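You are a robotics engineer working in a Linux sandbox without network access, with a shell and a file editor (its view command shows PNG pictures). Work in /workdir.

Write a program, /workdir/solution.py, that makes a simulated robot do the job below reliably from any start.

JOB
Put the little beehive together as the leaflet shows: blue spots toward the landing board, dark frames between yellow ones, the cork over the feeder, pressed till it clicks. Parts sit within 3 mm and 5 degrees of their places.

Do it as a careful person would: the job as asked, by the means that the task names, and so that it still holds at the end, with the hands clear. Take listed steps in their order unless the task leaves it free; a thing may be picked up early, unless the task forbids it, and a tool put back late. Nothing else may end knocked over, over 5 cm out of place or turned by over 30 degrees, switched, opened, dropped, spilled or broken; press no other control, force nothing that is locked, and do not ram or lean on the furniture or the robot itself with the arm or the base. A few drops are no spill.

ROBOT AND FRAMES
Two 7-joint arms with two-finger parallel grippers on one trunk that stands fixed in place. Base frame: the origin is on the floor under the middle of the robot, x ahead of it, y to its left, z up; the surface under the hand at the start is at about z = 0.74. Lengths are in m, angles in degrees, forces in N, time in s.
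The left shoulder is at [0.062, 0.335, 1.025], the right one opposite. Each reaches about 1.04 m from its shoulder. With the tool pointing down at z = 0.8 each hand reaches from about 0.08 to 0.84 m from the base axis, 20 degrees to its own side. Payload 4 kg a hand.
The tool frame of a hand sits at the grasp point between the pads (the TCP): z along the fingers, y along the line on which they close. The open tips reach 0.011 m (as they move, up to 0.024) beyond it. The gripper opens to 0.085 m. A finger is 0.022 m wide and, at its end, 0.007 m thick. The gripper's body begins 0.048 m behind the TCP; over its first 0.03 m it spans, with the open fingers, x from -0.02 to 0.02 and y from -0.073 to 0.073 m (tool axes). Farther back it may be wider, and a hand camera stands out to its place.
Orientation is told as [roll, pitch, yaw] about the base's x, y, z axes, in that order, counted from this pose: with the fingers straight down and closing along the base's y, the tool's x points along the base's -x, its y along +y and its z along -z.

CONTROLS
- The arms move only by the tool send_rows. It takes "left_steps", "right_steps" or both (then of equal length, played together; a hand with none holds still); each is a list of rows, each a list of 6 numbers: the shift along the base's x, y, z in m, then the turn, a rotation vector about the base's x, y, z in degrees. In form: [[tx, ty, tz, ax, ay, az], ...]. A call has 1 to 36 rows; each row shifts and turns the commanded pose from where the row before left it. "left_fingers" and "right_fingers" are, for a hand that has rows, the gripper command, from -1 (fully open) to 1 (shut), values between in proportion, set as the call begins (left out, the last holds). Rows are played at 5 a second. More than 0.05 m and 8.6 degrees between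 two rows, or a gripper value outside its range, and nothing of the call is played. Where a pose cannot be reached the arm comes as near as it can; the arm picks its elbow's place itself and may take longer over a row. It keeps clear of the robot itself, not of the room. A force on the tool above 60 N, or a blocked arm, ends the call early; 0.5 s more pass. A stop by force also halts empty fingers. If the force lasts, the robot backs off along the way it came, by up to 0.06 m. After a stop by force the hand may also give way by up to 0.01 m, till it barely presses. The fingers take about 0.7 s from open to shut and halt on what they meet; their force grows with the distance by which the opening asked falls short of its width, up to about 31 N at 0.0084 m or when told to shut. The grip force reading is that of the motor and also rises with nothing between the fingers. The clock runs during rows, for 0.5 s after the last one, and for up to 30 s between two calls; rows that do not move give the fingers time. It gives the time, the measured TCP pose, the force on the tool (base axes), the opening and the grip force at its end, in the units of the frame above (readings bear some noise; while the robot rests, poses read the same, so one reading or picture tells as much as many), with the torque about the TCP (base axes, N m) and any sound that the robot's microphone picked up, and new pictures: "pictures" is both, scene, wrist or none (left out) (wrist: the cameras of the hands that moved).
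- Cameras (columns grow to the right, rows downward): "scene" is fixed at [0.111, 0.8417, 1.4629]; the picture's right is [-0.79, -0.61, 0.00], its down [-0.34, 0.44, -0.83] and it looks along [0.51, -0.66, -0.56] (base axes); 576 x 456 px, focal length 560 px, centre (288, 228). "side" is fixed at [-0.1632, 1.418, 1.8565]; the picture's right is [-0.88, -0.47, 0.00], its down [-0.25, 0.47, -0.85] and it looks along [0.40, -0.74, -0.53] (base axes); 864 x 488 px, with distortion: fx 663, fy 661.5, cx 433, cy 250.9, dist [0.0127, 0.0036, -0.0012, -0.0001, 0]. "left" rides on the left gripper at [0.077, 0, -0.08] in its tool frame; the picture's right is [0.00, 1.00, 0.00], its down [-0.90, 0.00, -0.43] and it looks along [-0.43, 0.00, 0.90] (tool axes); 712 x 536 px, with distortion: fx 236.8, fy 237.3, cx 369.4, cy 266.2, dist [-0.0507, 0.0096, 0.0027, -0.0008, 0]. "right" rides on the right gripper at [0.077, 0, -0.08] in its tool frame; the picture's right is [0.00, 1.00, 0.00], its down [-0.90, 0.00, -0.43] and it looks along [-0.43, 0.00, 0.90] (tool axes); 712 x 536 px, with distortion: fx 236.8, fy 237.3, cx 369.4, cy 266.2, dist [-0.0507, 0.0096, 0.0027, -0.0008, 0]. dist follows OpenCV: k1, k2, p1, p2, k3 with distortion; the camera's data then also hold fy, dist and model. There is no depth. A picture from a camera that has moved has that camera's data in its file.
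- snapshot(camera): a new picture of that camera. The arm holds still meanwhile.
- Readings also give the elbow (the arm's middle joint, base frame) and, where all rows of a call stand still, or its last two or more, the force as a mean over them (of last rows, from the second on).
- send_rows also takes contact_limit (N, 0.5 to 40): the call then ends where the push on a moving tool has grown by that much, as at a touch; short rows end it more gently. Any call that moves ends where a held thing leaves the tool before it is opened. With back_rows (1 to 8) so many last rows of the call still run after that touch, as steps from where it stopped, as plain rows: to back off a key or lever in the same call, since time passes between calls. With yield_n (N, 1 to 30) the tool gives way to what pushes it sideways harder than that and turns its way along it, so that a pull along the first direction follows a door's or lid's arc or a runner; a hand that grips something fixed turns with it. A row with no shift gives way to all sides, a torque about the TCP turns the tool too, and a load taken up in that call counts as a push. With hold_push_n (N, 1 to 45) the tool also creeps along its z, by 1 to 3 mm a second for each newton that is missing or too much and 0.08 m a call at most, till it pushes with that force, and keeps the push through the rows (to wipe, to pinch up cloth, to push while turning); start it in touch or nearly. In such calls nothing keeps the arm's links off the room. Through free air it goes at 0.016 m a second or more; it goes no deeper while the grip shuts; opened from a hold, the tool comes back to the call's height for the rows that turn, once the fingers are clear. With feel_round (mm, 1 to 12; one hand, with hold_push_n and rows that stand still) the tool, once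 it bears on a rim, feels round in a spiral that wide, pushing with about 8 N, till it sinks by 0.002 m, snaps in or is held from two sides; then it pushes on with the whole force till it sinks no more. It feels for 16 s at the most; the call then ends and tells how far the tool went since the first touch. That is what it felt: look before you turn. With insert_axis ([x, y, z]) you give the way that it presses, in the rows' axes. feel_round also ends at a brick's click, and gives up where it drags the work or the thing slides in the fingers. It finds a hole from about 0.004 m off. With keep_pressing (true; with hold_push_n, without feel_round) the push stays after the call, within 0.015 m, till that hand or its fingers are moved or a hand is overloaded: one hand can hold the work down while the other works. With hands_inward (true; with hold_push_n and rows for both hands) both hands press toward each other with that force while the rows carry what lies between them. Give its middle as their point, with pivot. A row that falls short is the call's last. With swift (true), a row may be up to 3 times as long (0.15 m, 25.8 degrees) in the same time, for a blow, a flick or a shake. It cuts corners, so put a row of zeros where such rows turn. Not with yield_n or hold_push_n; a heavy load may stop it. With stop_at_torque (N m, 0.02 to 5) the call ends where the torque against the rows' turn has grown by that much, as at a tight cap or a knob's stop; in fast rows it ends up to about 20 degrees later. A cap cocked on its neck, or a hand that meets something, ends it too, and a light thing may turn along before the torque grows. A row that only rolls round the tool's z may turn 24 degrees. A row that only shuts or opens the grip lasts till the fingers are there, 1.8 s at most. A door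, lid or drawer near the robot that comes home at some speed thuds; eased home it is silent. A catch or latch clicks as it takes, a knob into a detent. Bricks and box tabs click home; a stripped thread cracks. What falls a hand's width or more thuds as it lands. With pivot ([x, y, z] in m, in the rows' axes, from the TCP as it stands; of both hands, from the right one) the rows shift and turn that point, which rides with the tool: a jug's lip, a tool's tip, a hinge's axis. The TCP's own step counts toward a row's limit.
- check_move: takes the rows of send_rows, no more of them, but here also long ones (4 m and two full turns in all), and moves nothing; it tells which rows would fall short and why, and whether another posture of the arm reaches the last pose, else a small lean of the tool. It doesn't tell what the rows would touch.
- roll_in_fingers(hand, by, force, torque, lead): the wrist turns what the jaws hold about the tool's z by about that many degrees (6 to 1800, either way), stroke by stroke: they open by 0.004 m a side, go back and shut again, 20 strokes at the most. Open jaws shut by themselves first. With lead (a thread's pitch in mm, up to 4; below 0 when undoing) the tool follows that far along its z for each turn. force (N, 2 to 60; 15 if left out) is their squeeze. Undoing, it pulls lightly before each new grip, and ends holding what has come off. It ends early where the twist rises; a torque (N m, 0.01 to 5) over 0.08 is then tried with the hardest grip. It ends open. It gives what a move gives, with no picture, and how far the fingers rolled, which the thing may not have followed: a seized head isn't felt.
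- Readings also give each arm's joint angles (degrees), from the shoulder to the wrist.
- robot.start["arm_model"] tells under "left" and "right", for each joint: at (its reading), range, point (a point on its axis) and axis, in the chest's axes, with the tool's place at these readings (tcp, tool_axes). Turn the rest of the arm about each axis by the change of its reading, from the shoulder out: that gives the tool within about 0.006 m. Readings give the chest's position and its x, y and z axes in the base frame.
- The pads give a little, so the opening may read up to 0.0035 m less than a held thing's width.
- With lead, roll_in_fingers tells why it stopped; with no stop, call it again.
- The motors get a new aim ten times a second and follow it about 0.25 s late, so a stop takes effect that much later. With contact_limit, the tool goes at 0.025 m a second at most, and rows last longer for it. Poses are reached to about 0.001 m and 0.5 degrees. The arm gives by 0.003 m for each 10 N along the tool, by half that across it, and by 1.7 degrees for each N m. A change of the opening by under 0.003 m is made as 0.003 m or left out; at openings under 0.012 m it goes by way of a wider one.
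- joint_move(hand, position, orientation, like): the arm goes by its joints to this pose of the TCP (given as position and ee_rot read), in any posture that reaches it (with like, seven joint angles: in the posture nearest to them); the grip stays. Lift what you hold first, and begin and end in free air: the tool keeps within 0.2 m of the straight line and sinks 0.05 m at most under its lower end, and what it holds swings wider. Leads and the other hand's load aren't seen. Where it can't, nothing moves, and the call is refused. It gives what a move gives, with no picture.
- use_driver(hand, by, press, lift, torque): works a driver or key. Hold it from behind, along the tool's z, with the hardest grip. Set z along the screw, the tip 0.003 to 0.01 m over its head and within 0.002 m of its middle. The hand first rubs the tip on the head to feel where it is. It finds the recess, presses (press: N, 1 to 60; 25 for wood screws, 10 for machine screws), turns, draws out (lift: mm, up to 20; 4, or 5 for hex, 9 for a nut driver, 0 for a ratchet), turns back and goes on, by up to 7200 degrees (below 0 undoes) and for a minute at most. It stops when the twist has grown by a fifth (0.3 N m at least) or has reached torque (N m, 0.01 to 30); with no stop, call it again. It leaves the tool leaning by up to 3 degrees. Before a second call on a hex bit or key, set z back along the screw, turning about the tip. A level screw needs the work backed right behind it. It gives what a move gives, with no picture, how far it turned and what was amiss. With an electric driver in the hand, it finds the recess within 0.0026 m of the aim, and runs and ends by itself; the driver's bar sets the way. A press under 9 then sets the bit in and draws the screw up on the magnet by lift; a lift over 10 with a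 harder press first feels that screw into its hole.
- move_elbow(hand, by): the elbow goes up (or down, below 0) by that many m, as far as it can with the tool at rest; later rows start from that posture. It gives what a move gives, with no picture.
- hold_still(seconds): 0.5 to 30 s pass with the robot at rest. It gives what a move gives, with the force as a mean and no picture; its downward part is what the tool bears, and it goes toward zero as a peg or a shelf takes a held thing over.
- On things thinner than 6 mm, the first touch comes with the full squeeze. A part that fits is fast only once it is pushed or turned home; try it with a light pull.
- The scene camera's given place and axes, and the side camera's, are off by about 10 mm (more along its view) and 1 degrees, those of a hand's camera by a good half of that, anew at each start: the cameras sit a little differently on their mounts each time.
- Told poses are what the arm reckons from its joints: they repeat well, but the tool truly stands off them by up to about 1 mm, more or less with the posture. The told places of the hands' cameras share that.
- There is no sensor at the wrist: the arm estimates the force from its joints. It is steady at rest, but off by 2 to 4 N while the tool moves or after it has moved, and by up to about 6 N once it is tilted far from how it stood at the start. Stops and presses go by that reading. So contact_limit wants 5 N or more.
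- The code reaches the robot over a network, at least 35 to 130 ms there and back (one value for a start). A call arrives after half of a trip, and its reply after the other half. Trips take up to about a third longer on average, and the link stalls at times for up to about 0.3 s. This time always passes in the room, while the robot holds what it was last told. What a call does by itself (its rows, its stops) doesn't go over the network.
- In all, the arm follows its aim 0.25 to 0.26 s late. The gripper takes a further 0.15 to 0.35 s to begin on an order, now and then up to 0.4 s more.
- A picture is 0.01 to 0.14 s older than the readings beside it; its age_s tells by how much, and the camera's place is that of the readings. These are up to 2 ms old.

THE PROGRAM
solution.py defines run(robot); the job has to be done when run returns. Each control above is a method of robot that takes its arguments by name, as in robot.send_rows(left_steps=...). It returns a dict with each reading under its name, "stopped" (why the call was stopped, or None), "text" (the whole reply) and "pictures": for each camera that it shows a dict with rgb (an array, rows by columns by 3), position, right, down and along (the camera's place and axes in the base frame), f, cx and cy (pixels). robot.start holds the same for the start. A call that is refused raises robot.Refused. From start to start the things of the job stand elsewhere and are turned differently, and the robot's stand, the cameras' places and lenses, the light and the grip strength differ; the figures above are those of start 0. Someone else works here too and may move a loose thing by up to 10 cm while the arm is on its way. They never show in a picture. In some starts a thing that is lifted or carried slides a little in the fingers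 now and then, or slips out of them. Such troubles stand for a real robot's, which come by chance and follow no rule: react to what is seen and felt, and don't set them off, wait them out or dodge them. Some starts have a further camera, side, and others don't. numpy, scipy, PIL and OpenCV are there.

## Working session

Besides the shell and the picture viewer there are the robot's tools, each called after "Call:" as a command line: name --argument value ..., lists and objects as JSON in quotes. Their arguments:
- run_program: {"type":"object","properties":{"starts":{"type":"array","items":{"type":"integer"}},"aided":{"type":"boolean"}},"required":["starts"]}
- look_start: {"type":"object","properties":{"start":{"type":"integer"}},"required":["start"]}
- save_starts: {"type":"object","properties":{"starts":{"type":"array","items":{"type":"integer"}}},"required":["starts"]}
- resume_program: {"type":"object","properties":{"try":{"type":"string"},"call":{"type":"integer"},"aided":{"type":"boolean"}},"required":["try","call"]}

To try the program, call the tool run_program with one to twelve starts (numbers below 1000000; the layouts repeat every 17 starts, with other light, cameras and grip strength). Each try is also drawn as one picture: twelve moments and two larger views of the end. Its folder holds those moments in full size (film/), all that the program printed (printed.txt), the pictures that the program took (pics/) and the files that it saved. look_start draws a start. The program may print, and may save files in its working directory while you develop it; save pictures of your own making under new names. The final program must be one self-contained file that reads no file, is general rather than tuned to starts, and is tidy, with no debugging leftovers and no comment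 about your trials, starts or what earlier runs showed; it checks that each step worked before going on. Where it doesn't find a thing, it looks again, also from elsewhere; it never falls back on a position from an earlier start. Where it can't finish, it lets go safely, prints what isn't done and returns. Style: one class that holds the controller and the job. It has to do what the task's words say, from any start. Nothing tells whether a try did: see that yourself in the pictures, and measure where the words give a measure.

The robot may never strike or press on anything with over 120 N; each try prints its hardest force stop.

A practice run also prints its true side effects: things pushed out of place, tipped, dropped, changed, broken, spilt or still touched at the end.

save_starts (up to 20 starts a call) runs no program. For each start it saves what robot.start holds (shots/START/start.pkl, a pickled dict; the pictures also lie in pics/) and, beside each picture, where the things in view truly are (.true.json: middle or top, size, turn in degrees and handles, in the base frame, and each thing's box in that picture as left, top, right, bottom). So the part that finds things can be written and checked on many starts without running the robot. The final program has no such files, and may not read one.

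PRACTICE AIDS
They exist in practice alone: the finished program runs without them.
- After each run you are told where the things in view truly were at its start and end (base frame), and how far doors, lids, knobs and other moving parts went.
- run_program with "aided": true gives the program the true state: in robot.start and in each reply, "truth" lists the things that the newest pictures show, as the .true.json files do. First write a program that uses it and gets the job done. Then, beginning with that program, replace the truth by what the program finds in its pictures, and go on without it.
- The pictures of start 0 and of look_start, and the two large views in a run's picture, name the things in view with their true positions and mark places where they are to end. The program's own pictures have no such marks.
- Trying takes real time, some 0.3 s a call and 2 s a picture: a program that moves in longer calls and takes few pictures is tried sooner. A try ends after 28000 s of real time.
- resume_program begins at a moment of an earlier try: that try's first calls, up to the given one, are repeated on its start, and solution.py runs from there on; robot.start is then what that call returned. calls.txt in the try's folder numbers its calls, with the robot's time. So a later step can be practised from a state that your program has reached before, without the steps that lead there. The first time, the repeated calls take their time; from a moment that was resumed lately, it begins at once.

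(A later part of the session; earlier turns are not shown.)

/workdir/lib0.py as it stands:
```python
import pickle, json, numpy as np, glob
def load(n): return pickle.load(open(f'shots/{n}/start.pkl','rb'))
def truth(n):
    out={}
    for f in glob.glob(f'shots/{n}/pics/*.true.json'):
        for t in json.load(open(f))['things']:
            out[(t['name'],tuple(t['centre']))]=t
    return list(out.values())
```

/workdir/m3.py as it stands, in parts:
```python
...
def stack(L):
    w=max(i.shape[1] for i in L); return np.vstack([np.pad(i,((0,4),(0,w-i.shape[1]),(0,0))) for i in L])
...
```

View /workdir/pics/s1.png

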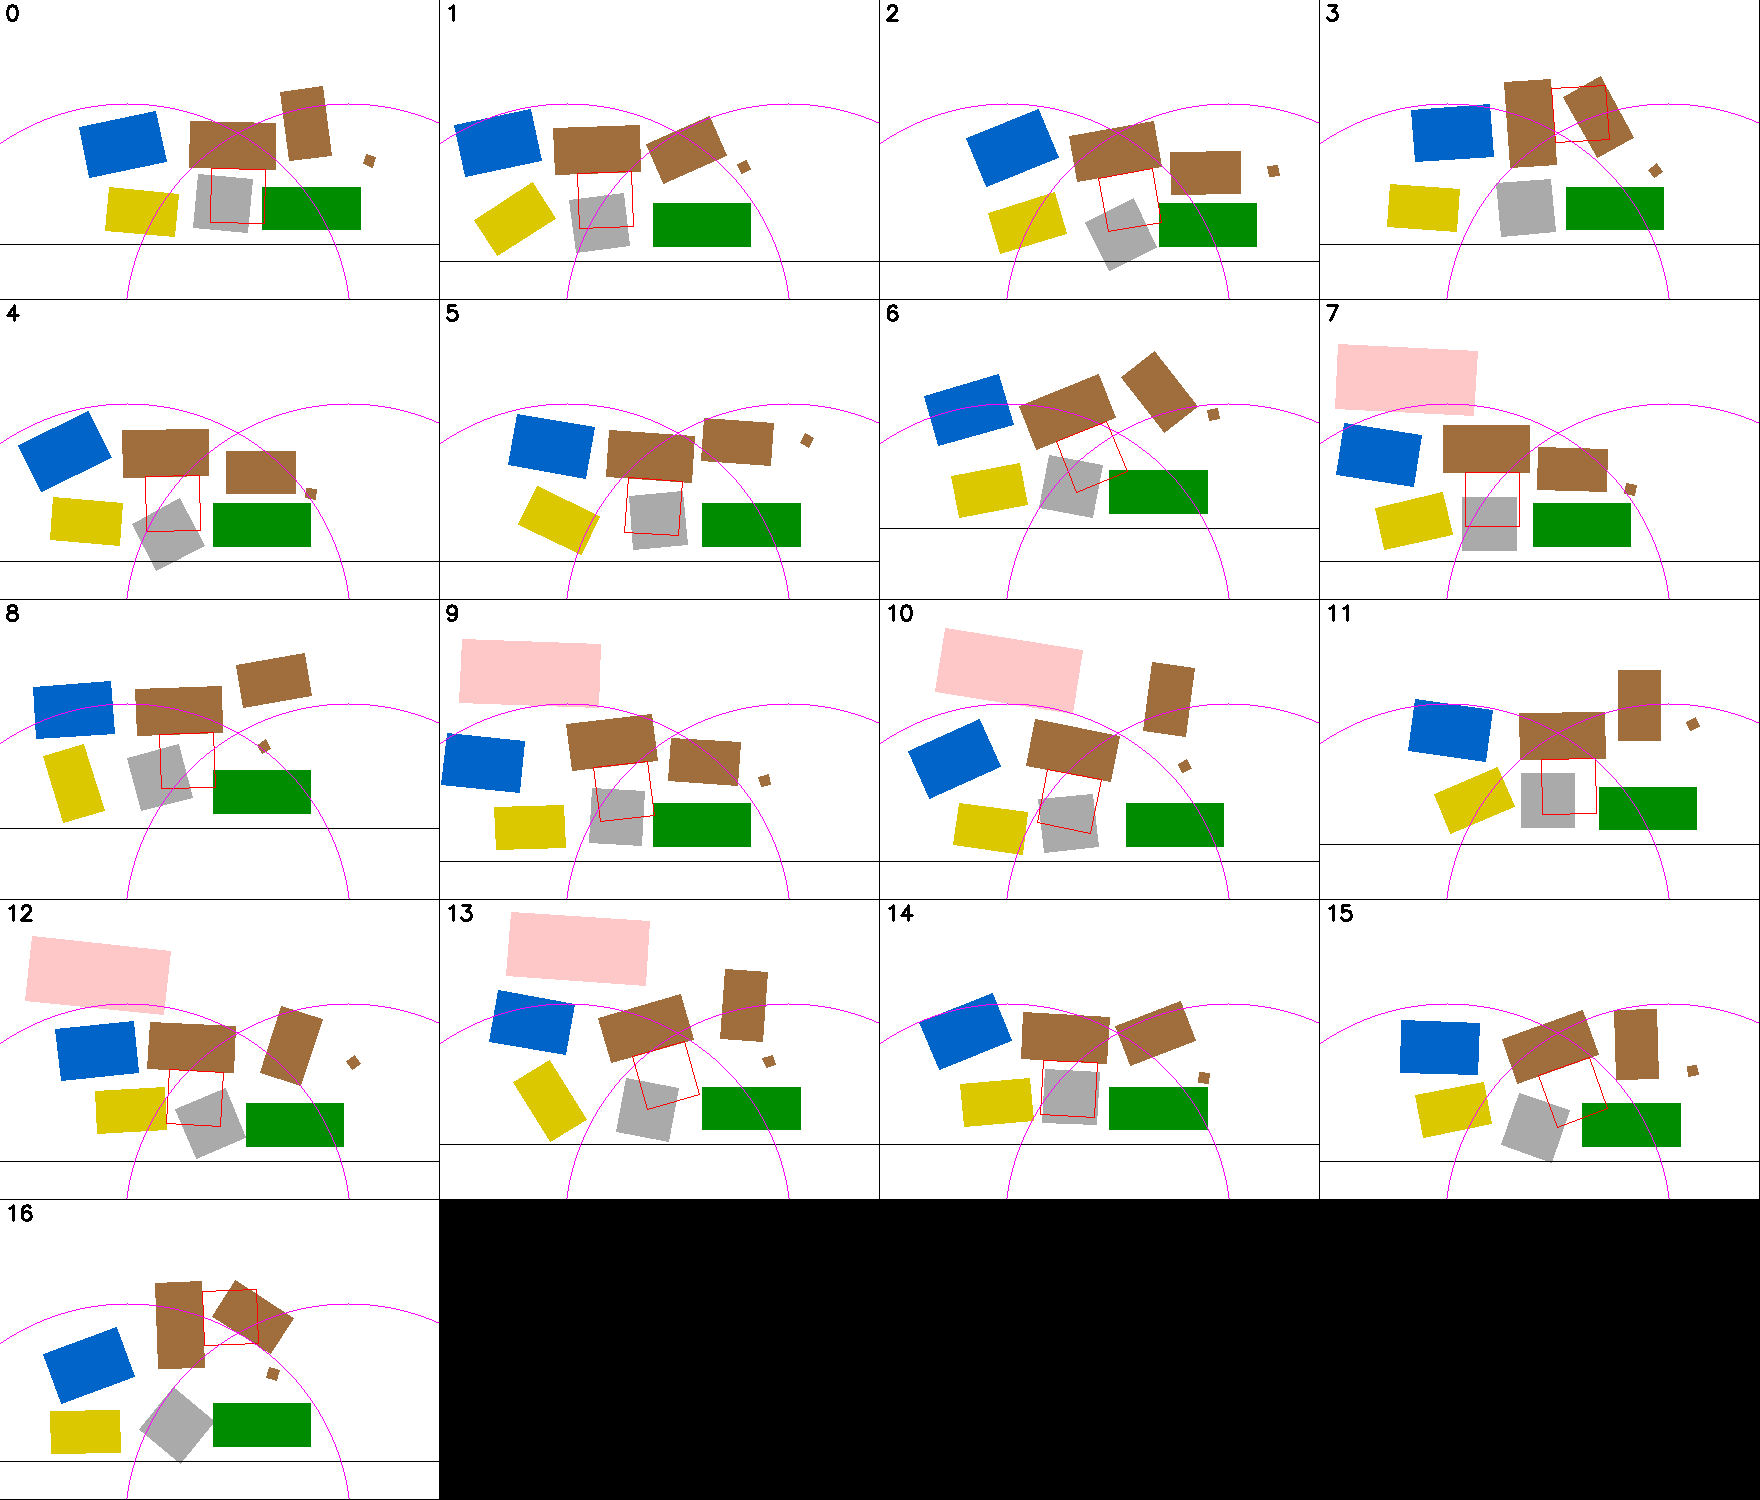

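```bash
cd /workdir; python3 - <<'E'
from lib0 import *
s=load(0)
print([k for k in s])
for h in ('left','right'):
    m=s['arm_model'][h]
    print(h,m if not isinstance(m,dict) else {k:v for k,v in m.items() if k!='joints'})
    for j in m.get('joints',[]): print(j)
print({k:v for k,v in s['pictures']['left'].items() if k!='rgb'})
for f in ('m2.pkl','m5.pkl'):
    p=pickle.load(open(f,'rb')); p=p[0] if isinstance(p,tuple) else p
    print(f,{k:round(v*1e3,2) if 'yaw' not in k else round(v,2) for k,v in p.items()})
E
sed -n 1,60p m5.py; sed -n 83,86p runs/008_start7/printed.txt | cut -c1-420; sed -n 100,103p runs/008_start7/printed.txt | cut -c1-420; head -c 900 runs/008_start7/calls.txt; ls runs/008_start7/pics | head -4
```

```text
['stopped', 'text', 't', 'left_position', 'left_ee_rot', 'left_force', 'left_torque', 'left_finger_gap', 'left_grip_force', 'left_joint angles', 'left_elbow', 'right_position', 'right_ee_rot', 'right_force', 'right_torque', 'right_finger_gap', 'right_grip_force', 'right_joint angles', 'right_elbow', 'chest position', 'chest axes', 'pictures', 'arm_model']
left {'at': [24.54, 27.62, -16.53, 81.91, 8.06, 71.59, 138.13], 'range': [[-175.0, 175.0], [-126.0, 126.0], [-175.0, 175.0], [2.0, 145.0], [-175.0, 175.0], [-117.0, 117.0], [-175.0, 175.0]], 'point': [[0.06, 0.33, -0.1284], [0.0622, 0.3349, 0.0], [0.1536, 0.3002, 0.1864], [0.2383, 0.2548, 0.3737], [0.3818, 0.1181, 0.3088], [0.4566, 0.0509, 0.2754], [0.4567, 0.0509, 0.1079]], 'axis': [[0.0, 0.0, -1.0], [0.4153, 0.9097, 0.0], [0.4218, -0.1925, 0.886], [0.6274, 0.7675, -0.1319], [0.7075, -0.6325, -0.3153], [0.6668, 0.7452, 0.0013], [0.0013, 0.0005, -1.0]], 'slides': [False, False, False, False, False, False, False], 'tcp': [0.4569, 0.051, -0.0341], 'tool_axes': [[-1.0, -0.0007, -0.0013], [-0.0007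, 1.0, 0.0005], [0.0013, 0.0005, -1.0]]}
right {'at': [46.68, 23.49, 79.41, 90.22, -23.34, 85.61, -146.2], 'range': [[-175.0, 175.0], [-126.0, 126.0], [-175.0, 175.0], [2.0, 145.0], [-175.0, 175.0], [-117.0, 117.0], [-175.0, 175.0]], 'point': [[0.06, -0.33, -0.1284], [0.0639, -0.3337, 0.0], [0.1261, -0.2771, 0.1929], [0.1867, -0.2111, 0.3834], [0.3627, -0.3213, 0.3649], [0.4507, -0.3797, 0.3568], [0.4511, -0.3791, 0.1893]], 'axis': [[0.0, 0.0, 1.0], [-0.7275, 0.6861, 0.0], [-0.2735, -0.29, -0.9171], [0.4848, 0.7819, -0.3918], [-0.8297, 0.5529, 0.0767], [0.5548, 0.832, 0.0034], [-0.0017, -0.0029, 1.0]], 'slides': [False, False, False, False, False, False, False], 'tcp': [0.4514, -0.3787, 0.0473], 'tool_axes': [[-1.0, -0.0018, -0.0017], [-0.0018, 1.0, 0.0029], [0.0017, 0.0029, -1.0]]}
{'position': array([0.3809, 0.0501, 1.0703]), 'right': array([ 0.0011,  1.    , -0.    ]), 'down': array([ 0.9024, -0.001 ,  0.4309]), 'along': array([ 4.309e-01, -5.000e-04, -9.024e-01]), 'f': 236.8, 'cx': 369.4, 'cy': 266.2, 'fy': 237.3, 'dist': array([-0.0507,  0.0096,  0.0027, -0.0008,  0.    ]), 'model': 'radial', 'age_s': 0.04}
m2.pkl {'fx': np.float64(600.12), 'fy': np.float64(197.96), 'fyaw': np.float64(-90.52), 'fl': np.float64(111.03), 'fw': np.float64(69.91), 'fh': np.float64(26.98), 'ml': np.float64(74.77), 'mw': np.float64(37.74), 'mh': np.float64(32.51), 'bx': np.float64(381.27), 'by': np.float64(437.9), 'byaw': np.float64(-77.08), 'bl': np.float64(104.82), 'bw': np.float64(63.89), 'bh': np.float64(103.03), 'bil': np.float64(93.09), 'biw': np.float64(58.06), 'cx': np.float64(538.31), 'cy': np.float64(-44.96), 'cyaw': np.float64(-92.56), 'cl': np.float64(104.95), 'cw': np.float64(63.94), 'ch': np.float64(14.16), 'hx': np.float64(72.09), 'hr': np.float64(11.96), 'lc0': np.float64(4.77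), 'lc2': np.float64(-6.51), 'lc1': np.float64(3.66), 'tz': 740.0, 'lc3': np.float64(-4.59), 'lc4': np.float64(-6.03), 'lc5': np.float64(5.05)}
m5.pkl {'fx': np.float64(600.12), 'fy': np.float64(197.96), 'fyaw': np.float64(-90.52), 'fl': np.float64(111.03), 'fw': np.float64(69.91), 'fh': np.float64(26.98), 'ml': np.float64(74.77), 'mw': np.float64(37.74), 'mh': np.float64(32.51), 'bx': np.float64(381.27), 'by': np.float64(437.9), 'byaw': np.float64(-77.08), 'bl': np.float64(104.82), 'bw': np.float64(63.89), 'bh': np.float64(103.03), 'bil': np.float64(93.09), 'biw': np.float64(58.06), 'cx': np.float64(538.31), 'cy': np.float64(-44.96), 'cyaw': np.float64(-92.56), 'cl': np.float64(104.95), 'cw': np.float64(63.94), 'ch': np.float64(14.16), 'hx': np.float64(72.09), 'hr': np.float64(11.96), 'lc0': np.float64(4.77), 'lc2': np.float64(-6.51), 'lc1': np.float64(3.66), 'tz': np.float64(97.92), 'lc3': np.float64(-4.59), 'lc4': np.float64(-6.03), 'lc5': np.float64(5.05), 'sx': np.float64(382.61), 'sy': np.float64(207.51), 'syaw': np.float64(-90.25), 'sw': np.float64(75.06), 'sf': np.float64(69.94), 'sz0': np.float64(6.59), 'sz1': np.float64(6.34), 'gl': np.float64(81.77), 'g0': np.float64(-63.91), 'g1': np.float64(-56.2), 'gz': np.float64(17.8), 'kw': np.float64(6.28), 'k0': np.float64(-89.43), 'kz': np.float64(22.6), 'ax': np.float64(369.93), 'ay': -72.0, 'ayaw': -90, 'al': np.float64(147.82), 'aw': np.float64(63.91), 'az': np.float64(76.12), 'ail': np.float64(136.65), 'aiw': np.float64(52.26), 'bz': np.float64(84.58), 'bw2': np.float64(10.1), 'bl2': np.float64(57.02), 'tw': np.float64(3.9), 'tl': np.float64(15.96), 'x0': np.float64(-104.46), 'x1': np.float64(-62.36), 'x2': np.float64(-19.28), 'x3': np.float64(21.55), 'x4': np.float64(63.68), 'x5': np.float64(105.82), 'rx': np.float64(581.42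), 'ry': np.float64(541.34), 'ryaw': np.float64(-99.13), 'rl': np.float64(118.15), 'rw': np.float64(78.22), 'rz': np.float64(37.64), 'rpz': np.float64(58.06), 'hl': np.float64(115.94), 'hw': np.float64(8.55), 'hz': np.float64(74.47), 'kl': np.float64(113.46), 'kw2': np.float64(72.53), 'ox': np.float64(477.2), 'oy': np.float64(-220.81), 'orr': np.float64(14.7), 'oz': np.float64(23.44), 'dx0': np.float64(-44.19), 'dx1': np.float64(23.62), 'dw': np.float64(7.49), 'dz': np.float64(30.18), 'll': np.float64(147.89), 'lw': np.float64(44.83), 'lz': np.float64(26.86), 'pl': np.float64(91.84), 'pw': np.float64(50.85), 'pz': np.float64(31.73)}
from meas import *
pics=[Pic(f) for f in sorted(glob.glob('runs/004_start7/*.pkl'))]
par0,dv=pickle.load(open('m2.pkl','rb'))
for p in pics: p.dv=dv[p.name]
par=dict(par0)
par.update(sx=.373,sy=.208,syaw=-90,sw=.072,sf=.078,sz0=.008,sz1=.005,gl=.082,g0=-.056,g1=-.049,gz=.018,kw=.0065,k0=-.080,kz=.024,
  ax=.37,ay=-.072,ayaw=-90,al=.143,aw=.063,az=.076,ail=.132,aiw=.051,bz=.084,bw2=.01,bl2=.057,tw=.004,tl=.016,tz=.098,
  x0=-.105,x1=-.063,x2=-.021,x3=.021,x4=.063,x5=.105,
  rx=.581,ry=.542,ryaw=-99,rl=.118,rw=.078,rz=.028,rpz=.06,hl=.118,hw=.008,hz=.076,kl=.112,kw2=.071,
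  ox=.477,oy=-.22,orr=.015,oz=.0235,dx0=-.042,dx1=.028,dw=.008,dz=.03,ll=.148,lw=.045,lz=.026,pl=.091,pw=.05,pz=.032)
def model(p):
    g=lambda s:[p[k] for k in s.split()]
    fl,fw,fh,ml,mw,mh,ll,lw,lz,pl,pw,pz=g('fl fw fh ml mw mh ll lw lz pl pw pz'); bl,bw,bh,bil,biw=g('bl bw bh bil biw'); cl,cw,ch,hx,hr,dx0,dx1,dw,dz=g('cl cw ch hx hr dx0 dx1 dw dz')
    sw,sf,sz0,sz1,gl,g0,g1,gz,kw,k0,kz=g('sw sf sz0 sz1 gl g0 g1 gz kw k0 kz')
    al,aw,az,ail,aiw,bz,bw2,bl2,tw,tl,tz=g('al aw az ail aiw bz bw2 bl2 tw tl tz')
    rl,rw,rz,rpz,hl,hw,hz,kl,kw2=g('rl rw rz rpz hl hw hz kl kw2')
    E=rect(-al,al,-aw,aw,az)+rect(-ail,ail,-aiw,aiw,az); Bx=[(-al,al,-aw,aw,0,az)]
    for i,w in enumerate([bw2,.016,bw2,.005,bw2,bw2]):
        x=p['x%d'%i]; E+=rect(x-w,x+w,-bl2,bl2,bz)+rect(x-tw,x+tw,-tl,tl,tz); Bx+=[(x-w,x+w,-bl2,bl2,az,bz),(x-tw,x+tw,-tl,tl,bz,tz)]
    return [('floor',flat(*g('fx fy fyaw')),rect(-fl,fl,-fw,fw,fh)+rect(-ml,ml,-mw,mw,mh)+rect(-ll,-fl,-lw,lw,lz)[::3]+rect(-ll,-fl,-lw,lw,lz)[2:3]+rect(-pl,pl,-pw,pw,pz),[(-fl,fl,-fw,fw,0,fh),(-pl,pl,-pw,pw,fh,pz)]),
      ('body',flat(*g('bx by byaw')),rect(-bl,bl,-bw,bw,bh)+rect(-bil,bil,-biw,biw,bh),[(-bl,bl,-bw,bw,0,bh)]),
      ('cover',flat(*g('cx cy cyaw')),rect(-cl,cl,-cw,cw,ch)+circ(hx,0,ch,hr)+rect(dx0,dx1,-dw,dw,dz),[(-cl,cl,-cw,cw,0,ch),(dx0,dx1,-dw,dw,ch,dz)]),
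      ('slide',flat(*g('sx sy syaw')),[((-sw,-.045,sz0),(-sw,.068,sz1)),((sw,-.045,sz0),(sw,.068,sz1)),((-.06,sf,sz1),(.06,sf,sz1))]+rect(-gl,gl,g0,g1,gz)+rect(-kw,kw,k0,g0,kz),[(-gl,gl,g0,g1,0,gz),(-kw,kw,k0,g0,0,kz)]),
      ('rack',flat(*g('ax ay ayaw')),E,Bx),
      ('cork',flat(p['ox'],p['oy'],0),circ(0,0,p['oz'],p['orr']),[]),
      ('roof',flat(*g('rx ry ryaw')),[((-rl,s*rw,rz),(rl,s*rw,rz)) for s in(-1,1)]+[((t*rl,s*rw,rz),(t*rl,s*.01,rpz)) for s in(-1,1) for t in(-1,1)]+rect(-hl,hl,-hw,hw,hz)+rect(-kl,kl,-kw2,kw2,0),[(-kl,kl,-kw2,kw2,0,rz),(-rl,rl,-rw,rw,rz-.001,rz),(-rl,rl,-.03,.03,0,rpz-.012),(-hl,hl,-hw,hw,0,hz)])]
new=[k for k in par if k not in par0 or k=='tz']
new=[k for k in new if k not in('sy','ay','ayaw')]
par=fit(pics,model,par,new+['sy'],ranges=(8,6,5,4,3,2,2))
pickle.dump((par,{p.name:p.dv for p in pics}),open('m5.pkl','wb'))
draw(pics,['sl_90','sl_180','ra_0','ro_270','ro_0','ck_270'],'pics/s1.png',scale=1.6)
go right [ 0.42 -0.42  1.1 ] 100 -40 err 1.1mm 0.2deg None F [0.9, 1.5, -1.9] J [-21.3, 26.1, 23.8, 77.8, -33.8, 111.4, -37.0] t 185.1
go left [ 0.37   -0.0096  1.    ] 180 0 err 0.2mm 0.1deg None F [1.3, 0.1, -0.5] J [72.1, 25.1, 37.0, 87.3, -15.3, 72.8, -33.2] t 186.9
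go left [ 0.37   -0.0096  0.87  ] 180 0 err 0.4mm 0.2deg None F [-0.5, 0.3, -0.7] J [69.5, 34.2, 33.2, 99.7, -22.4, 52.9, -27.0] t 188.8
go left [ 0.37   -0.0096  0.85  ] 180 0 err 4.4mm 0.2deg stopped in row 2 (left hand): the force on the tool changed by as much as was asked; the commanded pose now lies on the row's line, as far along as the tool got F [0.7, 0.9, 1.1] J [68.3, 35.5, 31.9, 100.7, -23.7, 50.4, -25.8] t 190.5
go right [ 0.42 -0.42  1.1 ] 100 -40 err 0.4mm 0.2deg None F [-0.8, -0.1, -1.1] J [-21.5, 26.1, 23.4, 77.7, -33.5, 111.1, -37.3] t 218.9
go left [ 0.37   -0.0935  1.    ] 180 0 err 0.4mm 0.3deg None F [1.9, -1.3, 0.2] J [72.0, 33.5, 32.9, 72.9, -17.6, 78.8, -40.3] t 221.1
go left [ 0.37   -0.0935  0.87  ] 180 0 err 1.1mm 0.3deg None F [1.4, 0.2, -0.1] J [71.5, 40.9, 30.6, 85.7, -22.7, 59.8, -35.2] t 223.1
go left [ 0.37   -0.0935  0.85  ] 180 0 err 5.1mm 0.3deg stopped in row 2 (left hand): the force on the tool changed by as much as was asked; the commanded pose now lies on the row's line, as far along as the tool got F [0.9, 1.1, 0.6] J [71.1, 42.0, 29.8, 86.5, -23.3, 57.7, -34.8] t 224.8
1 8.4 s joint_move
2 16.3 s joint_move
3 19.3 s send_rows
4 20.9 s send_rows
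5 21.0 s snapshot
6 22.6 s send_rows
7 26.2 s send_rows
8 27.6 s send_rows
9 27.7 s snapshot
10 29.1 s send_rows
11 31.5 s send_rows
12 32.7 s send_rows
13 32.8 s snapshot
14 34.0 s send_rows
15 36.4 s send_rows
16 37.8 s send_rows
17 37.9 s snapshot
18 41.4 s send_rows
19 43.1 s send_rows
20 43.2 s snapshot
21 45.7 s send_rows
22 45.8 s snapshot
23 48.2 s send_rows
24 48.3 s snapshot
25 50.5 s send_rows
26 50.6 s snapshot
27 52.9 s send_rows
28 53.0 s snapshot
29 55.2 s send_rows
30 55.3 s snapshot
31 57.3 s send_rows
32 57.4 s snapshot
33 59.8 s send_rows
34 62.0 s send_rows
35 63.9 s send_rows
36 64.0 s snapshot
37 66.2 s send_rows
38 67.4 s send_rows
39 67.5 s snapshot
40 69.7 s send_rows
41 71.3 s hold_still
42 71.4 s snapshot
43 73.5 s send_rows
44 76.0 s send_rows
45 76.2 s snapshot
46 77.8 s send_rows
47000_left.json
000_left.png
000_right.json
000_right.png
```

```bash
mkdir -p /workdir/src && cd /workdir/src && cat > a_head.py <<'E'
"""Put the little beehive together with two arms and their hand cameras.

The parts are known as sets of blocks and edges. They are found by colour and
measured by their edges, on the table and in the fingers. Poses are 4 x 4
matrices. A hand's frame has its origin at the TCP and, with the fingers
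pointing down, the axes of the base.
"""
from types import SimpleNamespace as Record

import cv2
import numpy as np
from scipy.spatial.transform import Rotation

MM = 0.001
TABLE_HEIGHT = 0.74
HANDS = ('left', 'right')
SHOULDERS = {'left': np.array([0.06, 0.335, 1.025]), 'right': np.array([0.06, -0.335, 1.025])}
UPPER_ARM, FOREARM, WRIST_TO_TCP = 0.4208, 0.3144, 0.3095
FULL_OPENING = 0.085
STILL = [0.0] * 6

# Mean and spread of log(red / green), log(blue / green) and log(brightness),
# all counted from the colour of the table top.
COLOURS = {
    'table': ((0.00, 0.00, -0.05), (0.04, 0.06, 0.35)),
    'wood': ((0.35, -0.18, 0.00), (0.08, 0.12, 0.45)),
    'yellow': ((0.25, -1.00, 0.00), (0.09, 0.50, 0.45)),
    'brown': ((0.40, 0.05, -0.55), (0.12, 0.09, 0.35)),
    'green': ((-0.50, -0.15, -0.25), (0.25, 0.15, 0.50)),
    'blue': ((-0.35, 0.40, -0.30), (0.22, 0.16, 0.50)),
    'metal': ((0.10, 0.20, 0.15), (0.05, 0.07, 0.30)),
    'dark': ((0.08, 0.22, -0.90), (0.08, 0.10, 0.45)),
}
COLOUR_NAMES = list(COLOURS)


def pose_of(x=0.0, y=0.0, z=0.0, roll=0.0, pitch=0.0, yaw=0.0):
    pose = np.eye(4)
    pose[:3, :3] = Rotation.from_euler('xyz', [roll, pitch, yaw], degrees=True).as_matrix()
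    pose[:3, 3] = x, y, z
    return pose


def numbers_of(pose):
    """x, y, z, roll, pitch and yaw: the reverse of pose_of."""
    return np.r_[pose[:3, 3], Rotation.from_matrix(pose[:3, :3]).as_euler('xyz', degrees=True)]


def nudge(step):
    """The pose for a shift and a rotation vector in radians."""
    pose = pose_of(*step[:3])
    pose[:3, :3] = Rotation.from_rotvec(step[3:]).as_matrix()
    return pose


def shifted(pose, offset):
    moved = pose.copy()
    moved[:3, 3] += offset
    return moved


def raised(pose, height):
    return shifted(pose, [0, 0, height])


def inverse(pose):
    return np.linalg.inv(pose)


def carry(pose, points):
    """Points of a frame, told in the frame that its pose is given in."""
    return points @ pose[:3, :3].T + pose[:3, 3]


def apart(one, other):
    """Distance in m and angle in degrees between two poses."""
    turn = Rotation.from_matrix(one[:3, :3].T @ other[:3, :3]).magnitude()
    return np.linalg.norm(one[:3, 3] - other[:3, 3]), np.degrees(turn)


def grid(*axes):
    return np.stack(np.meshgrid(*axes, indexing='ij'), -1).reshape(-1, len(axes))


def inside(points, boxes, margin=0.0):
    """For each point and each box (low and high end on each axis): is it within?"""
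    points = points[:, None]
    return ((points > boxes[..., 0] - margin) & (points < boxes[..., 1] + margin)).all(-1)


def hidden(points, eye, boxes):
    """Which points have one of the boxes between them and the eye?"""
    way = eye - points
    way = np.where(abs(way) < 1e-9, 1e-9, way)[:, None]
    low = (boxes[..., 0] + 0.4 * MM - points[:, None]) / way
    high = (boxes[..., 1] - 0.4 * MM - points[:, None]) / way
    enter, leave = np.minimum(low, high).max(-1), np.maximum(low, high).min(-1)
    return ((leave > np.maximum(enter, 0)) & (enter < 1)).any(1)


def shell(boxes, spacing):
    """Points all over the faces of the boxes."""
    found = []
    for box in boxes:
        points = grid(*(np.linspace(low, high, int((high - low) / spacing) + 2) for low, high in box))
        found.append(points[~inside(points, box[None], -1e-6)[:, 0]])
    return np.concatenate(found)


def outline(x0, x1, y0, y1, z):
    return [(x0, y0, z), (x1, y0, z), (x1, y1, z), (x0, y1, z), (x0, y0, z)]


def circle(x, radius, z):
    return [(x + radius * np.cos(a), radius * np.sin(a), z) for a in np.linspace(0, 2 * np.pi, 25)]


def walls(outer_x, outer_y, inner_x, inner_y, z0, z1, colour):
    return [(-outer_x, outer_x, -outer_y, -inner_y, z0, z1, colour),
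            (-outer_x, outer_x, inner_y, outer_y, z0, z1, colour),
            (-outer_x, -inner_x, -inner_y, inner_y, z0, z1, colour),
            (inner_x, outer_x, -inner_y, inner_y, z0, z1, colour)]


def shape(blocks, lines, holds=(), turns=(0,)):
    """A part's model from measures in mm.

    blocks: x0, x1, y0, y1, z0, z1 and colour; the first few span the part.
    lines: chains of corners along its sharp edges.
    holds: x, y, height of the finger tips, yaw, width, opening and cost.
    turns: the yaws that leave it looking the same.
    """
    boxes = np.array([block[:6] for block in blocks], float).reshape(-1, 3, 2) * MM
    edges, tangents, line_ids = [], [], []
    for number, line in enumerate(lines):
        for start, end in zip(np.array(line) * MM, np.array(line[1:]) * MM):
            length = np.linalg.norm(end - start)
            count = max(1, int(length / (3.5 * MM)))
            edges.append(start + np.outer(np.arange(count) + 0.5, end - start) / count)
            tangents += [(end - start) / length] * count
            line_ids += [number] * count
    spots, colours, weights = [], [], []
    for box, block in zip(boxes, blocks):
        if block[6] is None:
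            continue
        counts = np.clip((box[:2, 1] - box[:2, 0]) / (7 * MM), 1, 12).astype(int)
        sides = [low + (high - low) * (np.arange(n) + 0.5) / n for (low, high), n in zip(box, counts)]
        top = grid(*sides, [box[2, 1]])
        top = top[~hidden(top, np.array([0, 0, 100.0]), boxes)]
        spots.append(top)
        colours += [COLOUR_NAMES.index(block[6])] * len(top)
        weights += [1 / np.sqrt(len(top))] * len(top) if len(top) else []
    return Record(boxes=boxes, edges=np.concatenate(edges), tangents=np.array(tangents), line_ids=np.array(line_ids),
                  spots=np.concatenate(spots), colours=np.array(colours), weights=np.array(weights) / sum(weights),
                  shell=shell(boxes, 12 * MM), holds=holds, turns=turns)


def insert(half, colour, tab_colour, lower_half, depth):
    """A thing that hangs by the ends of its top bar; z counts from the bar's underside."""
    return shape([(-half, half, -57, 57, 0, 8.5, colour), (-4, 4, -16, 16, 8.5, 22, tab_colour),
                  (-lower_half, lower_half, -50, 50, -depth, 0, None)],
                 [outline(-half, half, -57, 57, 8.5), outline(-3.9, 3.9, -16, 16, 22)],
                 [(0, 0, 10, 90, 8, 26, 0)], (0, 180))


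SHAPES = {
    'floor': shape(
        [(-111, 111, -70, 70, 0, 27, 'wood'), (-92, 92, -51, 51, 27, 32, 'wood'),
         (-75, 75, -38, 38, 30, 32.5, 'dark'), (-148, -111, -45, 45, 21, 27, 'yellow')],
        [outline(-111, 111, -70, 70, 27), outline(-74.8, 74.8, -37.8, 37.8, 32.5),
         [(-111, -45, 27), (-148, -45, 27), (-148, 45, 27), (-111, 45, 27)]]),
    'slide': shape(
        [(-75, 75, -70, 56, 0, 6.5, 'metal'), (-82, 82, -78, -70, 0, 18, 'wood'),
         (-7, 7, -104, -78, 0, 23.5, 'brown')],
        [[(-75, -64, 6.5), (-75, 48, 6.5)], [(75, -64, 6.5), (75, 48, 6.5)], [(-66, 56, 6.5), (66, 56, 6.5)],
         outline(-81.8, 81.8, -77.9, -70.2, 17.8)],
        [(0, -92.5, 4, 90, 14, 36, 0)]),
    'body': shape(
        walls(105, 64, 93, 58, 0, 103, 'yellow')
        + [(-93, 93, -58, -52, 0, 76, None), (-93, 93, 52, 58, 0, 76, None)],
        [outline(-104.9, 104.9, -63.9, 63.9, 103), outline(-93.1, 93.1, -58.1, 58.1, 103)],
        [(0, -61, 89, 0, 6, 30, 0), (0, 61, 89, 0, 6, 30, 0)]),
    'rack': shape(
        walls(148, 64, 137, 52, 0, 76, 'wood'),
        [outline(-147.8, 147.8, -63.9, 63.9, 76), outline(-136.7, 136.7, -52.2, 52.2, 76)], turns=(0, 180)),
    'feeder': insert(16, 'green', 'green', 16, 66),
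    'excluder': insert(5, 'metal', 'metal', 2, 66),
    'honey frame': insert(10, 'yellow', 'wood', 10, 68),
    'brood frame': insert(10, 'brown', 'wood', 10, 68),
    'cover': shape(
        [(-105, 105, -64, 64, 6, 14, 'wood'), (-92, 92, -57, 57, 0, 6, None),
         (-44, 24, -8, 8, 14, 30, 'brown'), (64, 80, -8, 8, 12, 14.5, 'dark')],
        [outline(-105, 105, -64, 64, 14), circle(72, 12, 14), outline(-44, 23.7, -7.5, 7.5, 30)],
        [(0, 0, 16, 0, 16, 40, 0), (-10, 0, 16, 90, 68, 85, 3)]),
    'cork': shape(
        [(-13.5, 13.5, -7, 7, 10, 23.5, 'wood'), (-7, 7, -13.5, 13.5, 10, 23.5, 'wood'),
         (-8, 8, -8, 8, 0, 10, None)],
        [circle(0, 14.7, 23.5)],
        [(0, 0, 12.5, yaw, 30, 50, 0) for yaw in range(0, 180, 30)], tuple(range(0, 360, 30))),
    'roof': shape(
        [(-113.5, 113.5, -72.5, 72.5, 0, 36, None), (-118, 118, -78, 78, 36, 38, None),
         (-118, 118, -60, 60, 38, 43, 'metal'), (-118, 118, -40, 40, 43, 49, 'metal'),
         (-118, 118, -22, 22, 49, 54.5, None), (-116, 116, -9, 9, 54.5, 75, 'brown')],
        [[(-118, -10, 58), (-118, -78.2, 37.6), (118, -78.2, 37.6), (118, -10, 58)],
         [(-118, 10, 58), (-118, 78.2, 37.6), (118, 78.2, 37.6), (118, 10, 58)],
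         outline(-116, 116, -8.6, 8.6, 74.5)],
        [(0, 0, 61, 0, 18, 42, 0)], (0, 180)),
}


def tip_depth(gap):
    """How far the finger tips reach beyond the TCP."""
    return 0.024 - 0.013 * ((gap - 0.013) / 0.072) ** 2


def hand_boxes(gap):
    """The gripper at an opening; the last three are the wrist and what it carries."""
    half, tip = gap / 2 / MM, -tip_depth(gap) / MM
    knuckle = 53 + half / 2
    side = [(-11, 11, half, half + 10, tip, tip + 37), (-15, 15, half - 4, half + 22, tip + 27, tip + 50),
            (-20, 20, half - 8, (half + 22 + knuckle) / 2, tip + 40, 50), (-20, 20, 0, knuckle, 38, 80)]
    other_side = [(x0, x1, -y1, -y0, z0, z1) for x0, x1, y0, y1, z0, z1 in side]
    wrist = [(-38, 54, -40, 40, 70, 130), (-46, 46, -46, 46, 130, 300), (-90, -38, -24, 24, 72, 130)]
    return np.array(side + other_side + wrist, float).reshape(-1, 3, 2) * MM


def project(picture, points):
    """Pixels of points given in the base frame, and which of them are in the picture."""
    local = (points - picture.eye[:3, 3]) @ picture.eye[:3, :3]
    x, y = local[:, :2].T / np.maximum(local[:, 2], MM)
    lens = picture.lens
    k1, k2, p1, p2 = lens['dist'][:4]
    square = np.minimum(x * x + y * y, 6)
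    scale = 1 + k1 * square + k2 * square ** 2
    u = lens['f'] * (x * scale + 2 * p1 * x * y + p2 * (square + 2 * x * x)) + lens['cx']
    v = lens['fy'] * (y * scale + p1 * (square + 2 * y * y) + 2 * p2 * x * y) + lens['cy']
    rows, columns = lens['rgb'].shape[:2]
    within = (local[:, 2] > 0.02) & (square < 3.6) & (u > 6) & (u < columns - 7) & (v > 6) & (v < rows - 7)
    return np.c_[u, v], within


def sample(image, pixels):
    pixels = pixels.astype(np.float32)
    return cv2.remap(image, pixels[..., 0], pixels[..., 1], cv2.INTER_LINEAR)
E
cd /workdir; cat > t_col.py <<'E'
import sys; sys.path.insert(0,'src')
from a_head import *
from lib0 import *
np.set_printoptions(precision=2,suppress=True,linewidth=200)
NM={'hive floor':'floor','floor slide':'slide','hive body':'body','hive feeder':'feeder','queen excluder':'excluder','honey frame':'honey frame','brood frame':'brood frame','inner cover':'cover','feed cork':'cork','hive roof':'roof'}
def tpose(t):
    k=NM[t['name']]; P=pose_of(*t['centre'][:2],.74,yaw=t['yaw'])
    if k=='floor': P=P@pose_of(.0185)
    if k=='slide': P=P@pose_of(0,.0236)
    if k in('feeder','excluder','honey frame','brood frame'): P=raised(P,.076)
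    return k,P
if __name__=='__main__':
  ims=[]
  for n in range(17):
    s=load(n)
    for h in HANDS:
        d=s['pictures'][h]; im=d['rgb']
        ims.append(cv2.resize(im[::-1,::-1,::-1],None,fx=.42,fy=.42,interpolation=cv2.INTER_AREA))
  ims+=[ims[0]*0]*2
  cv2.imwrite('pics/s1.png',np.vstack([np.hstack(ims[6*i:6*i+6]) for i in range(6)]))
E
python3 t_col.py
```

```text
(no output)
```

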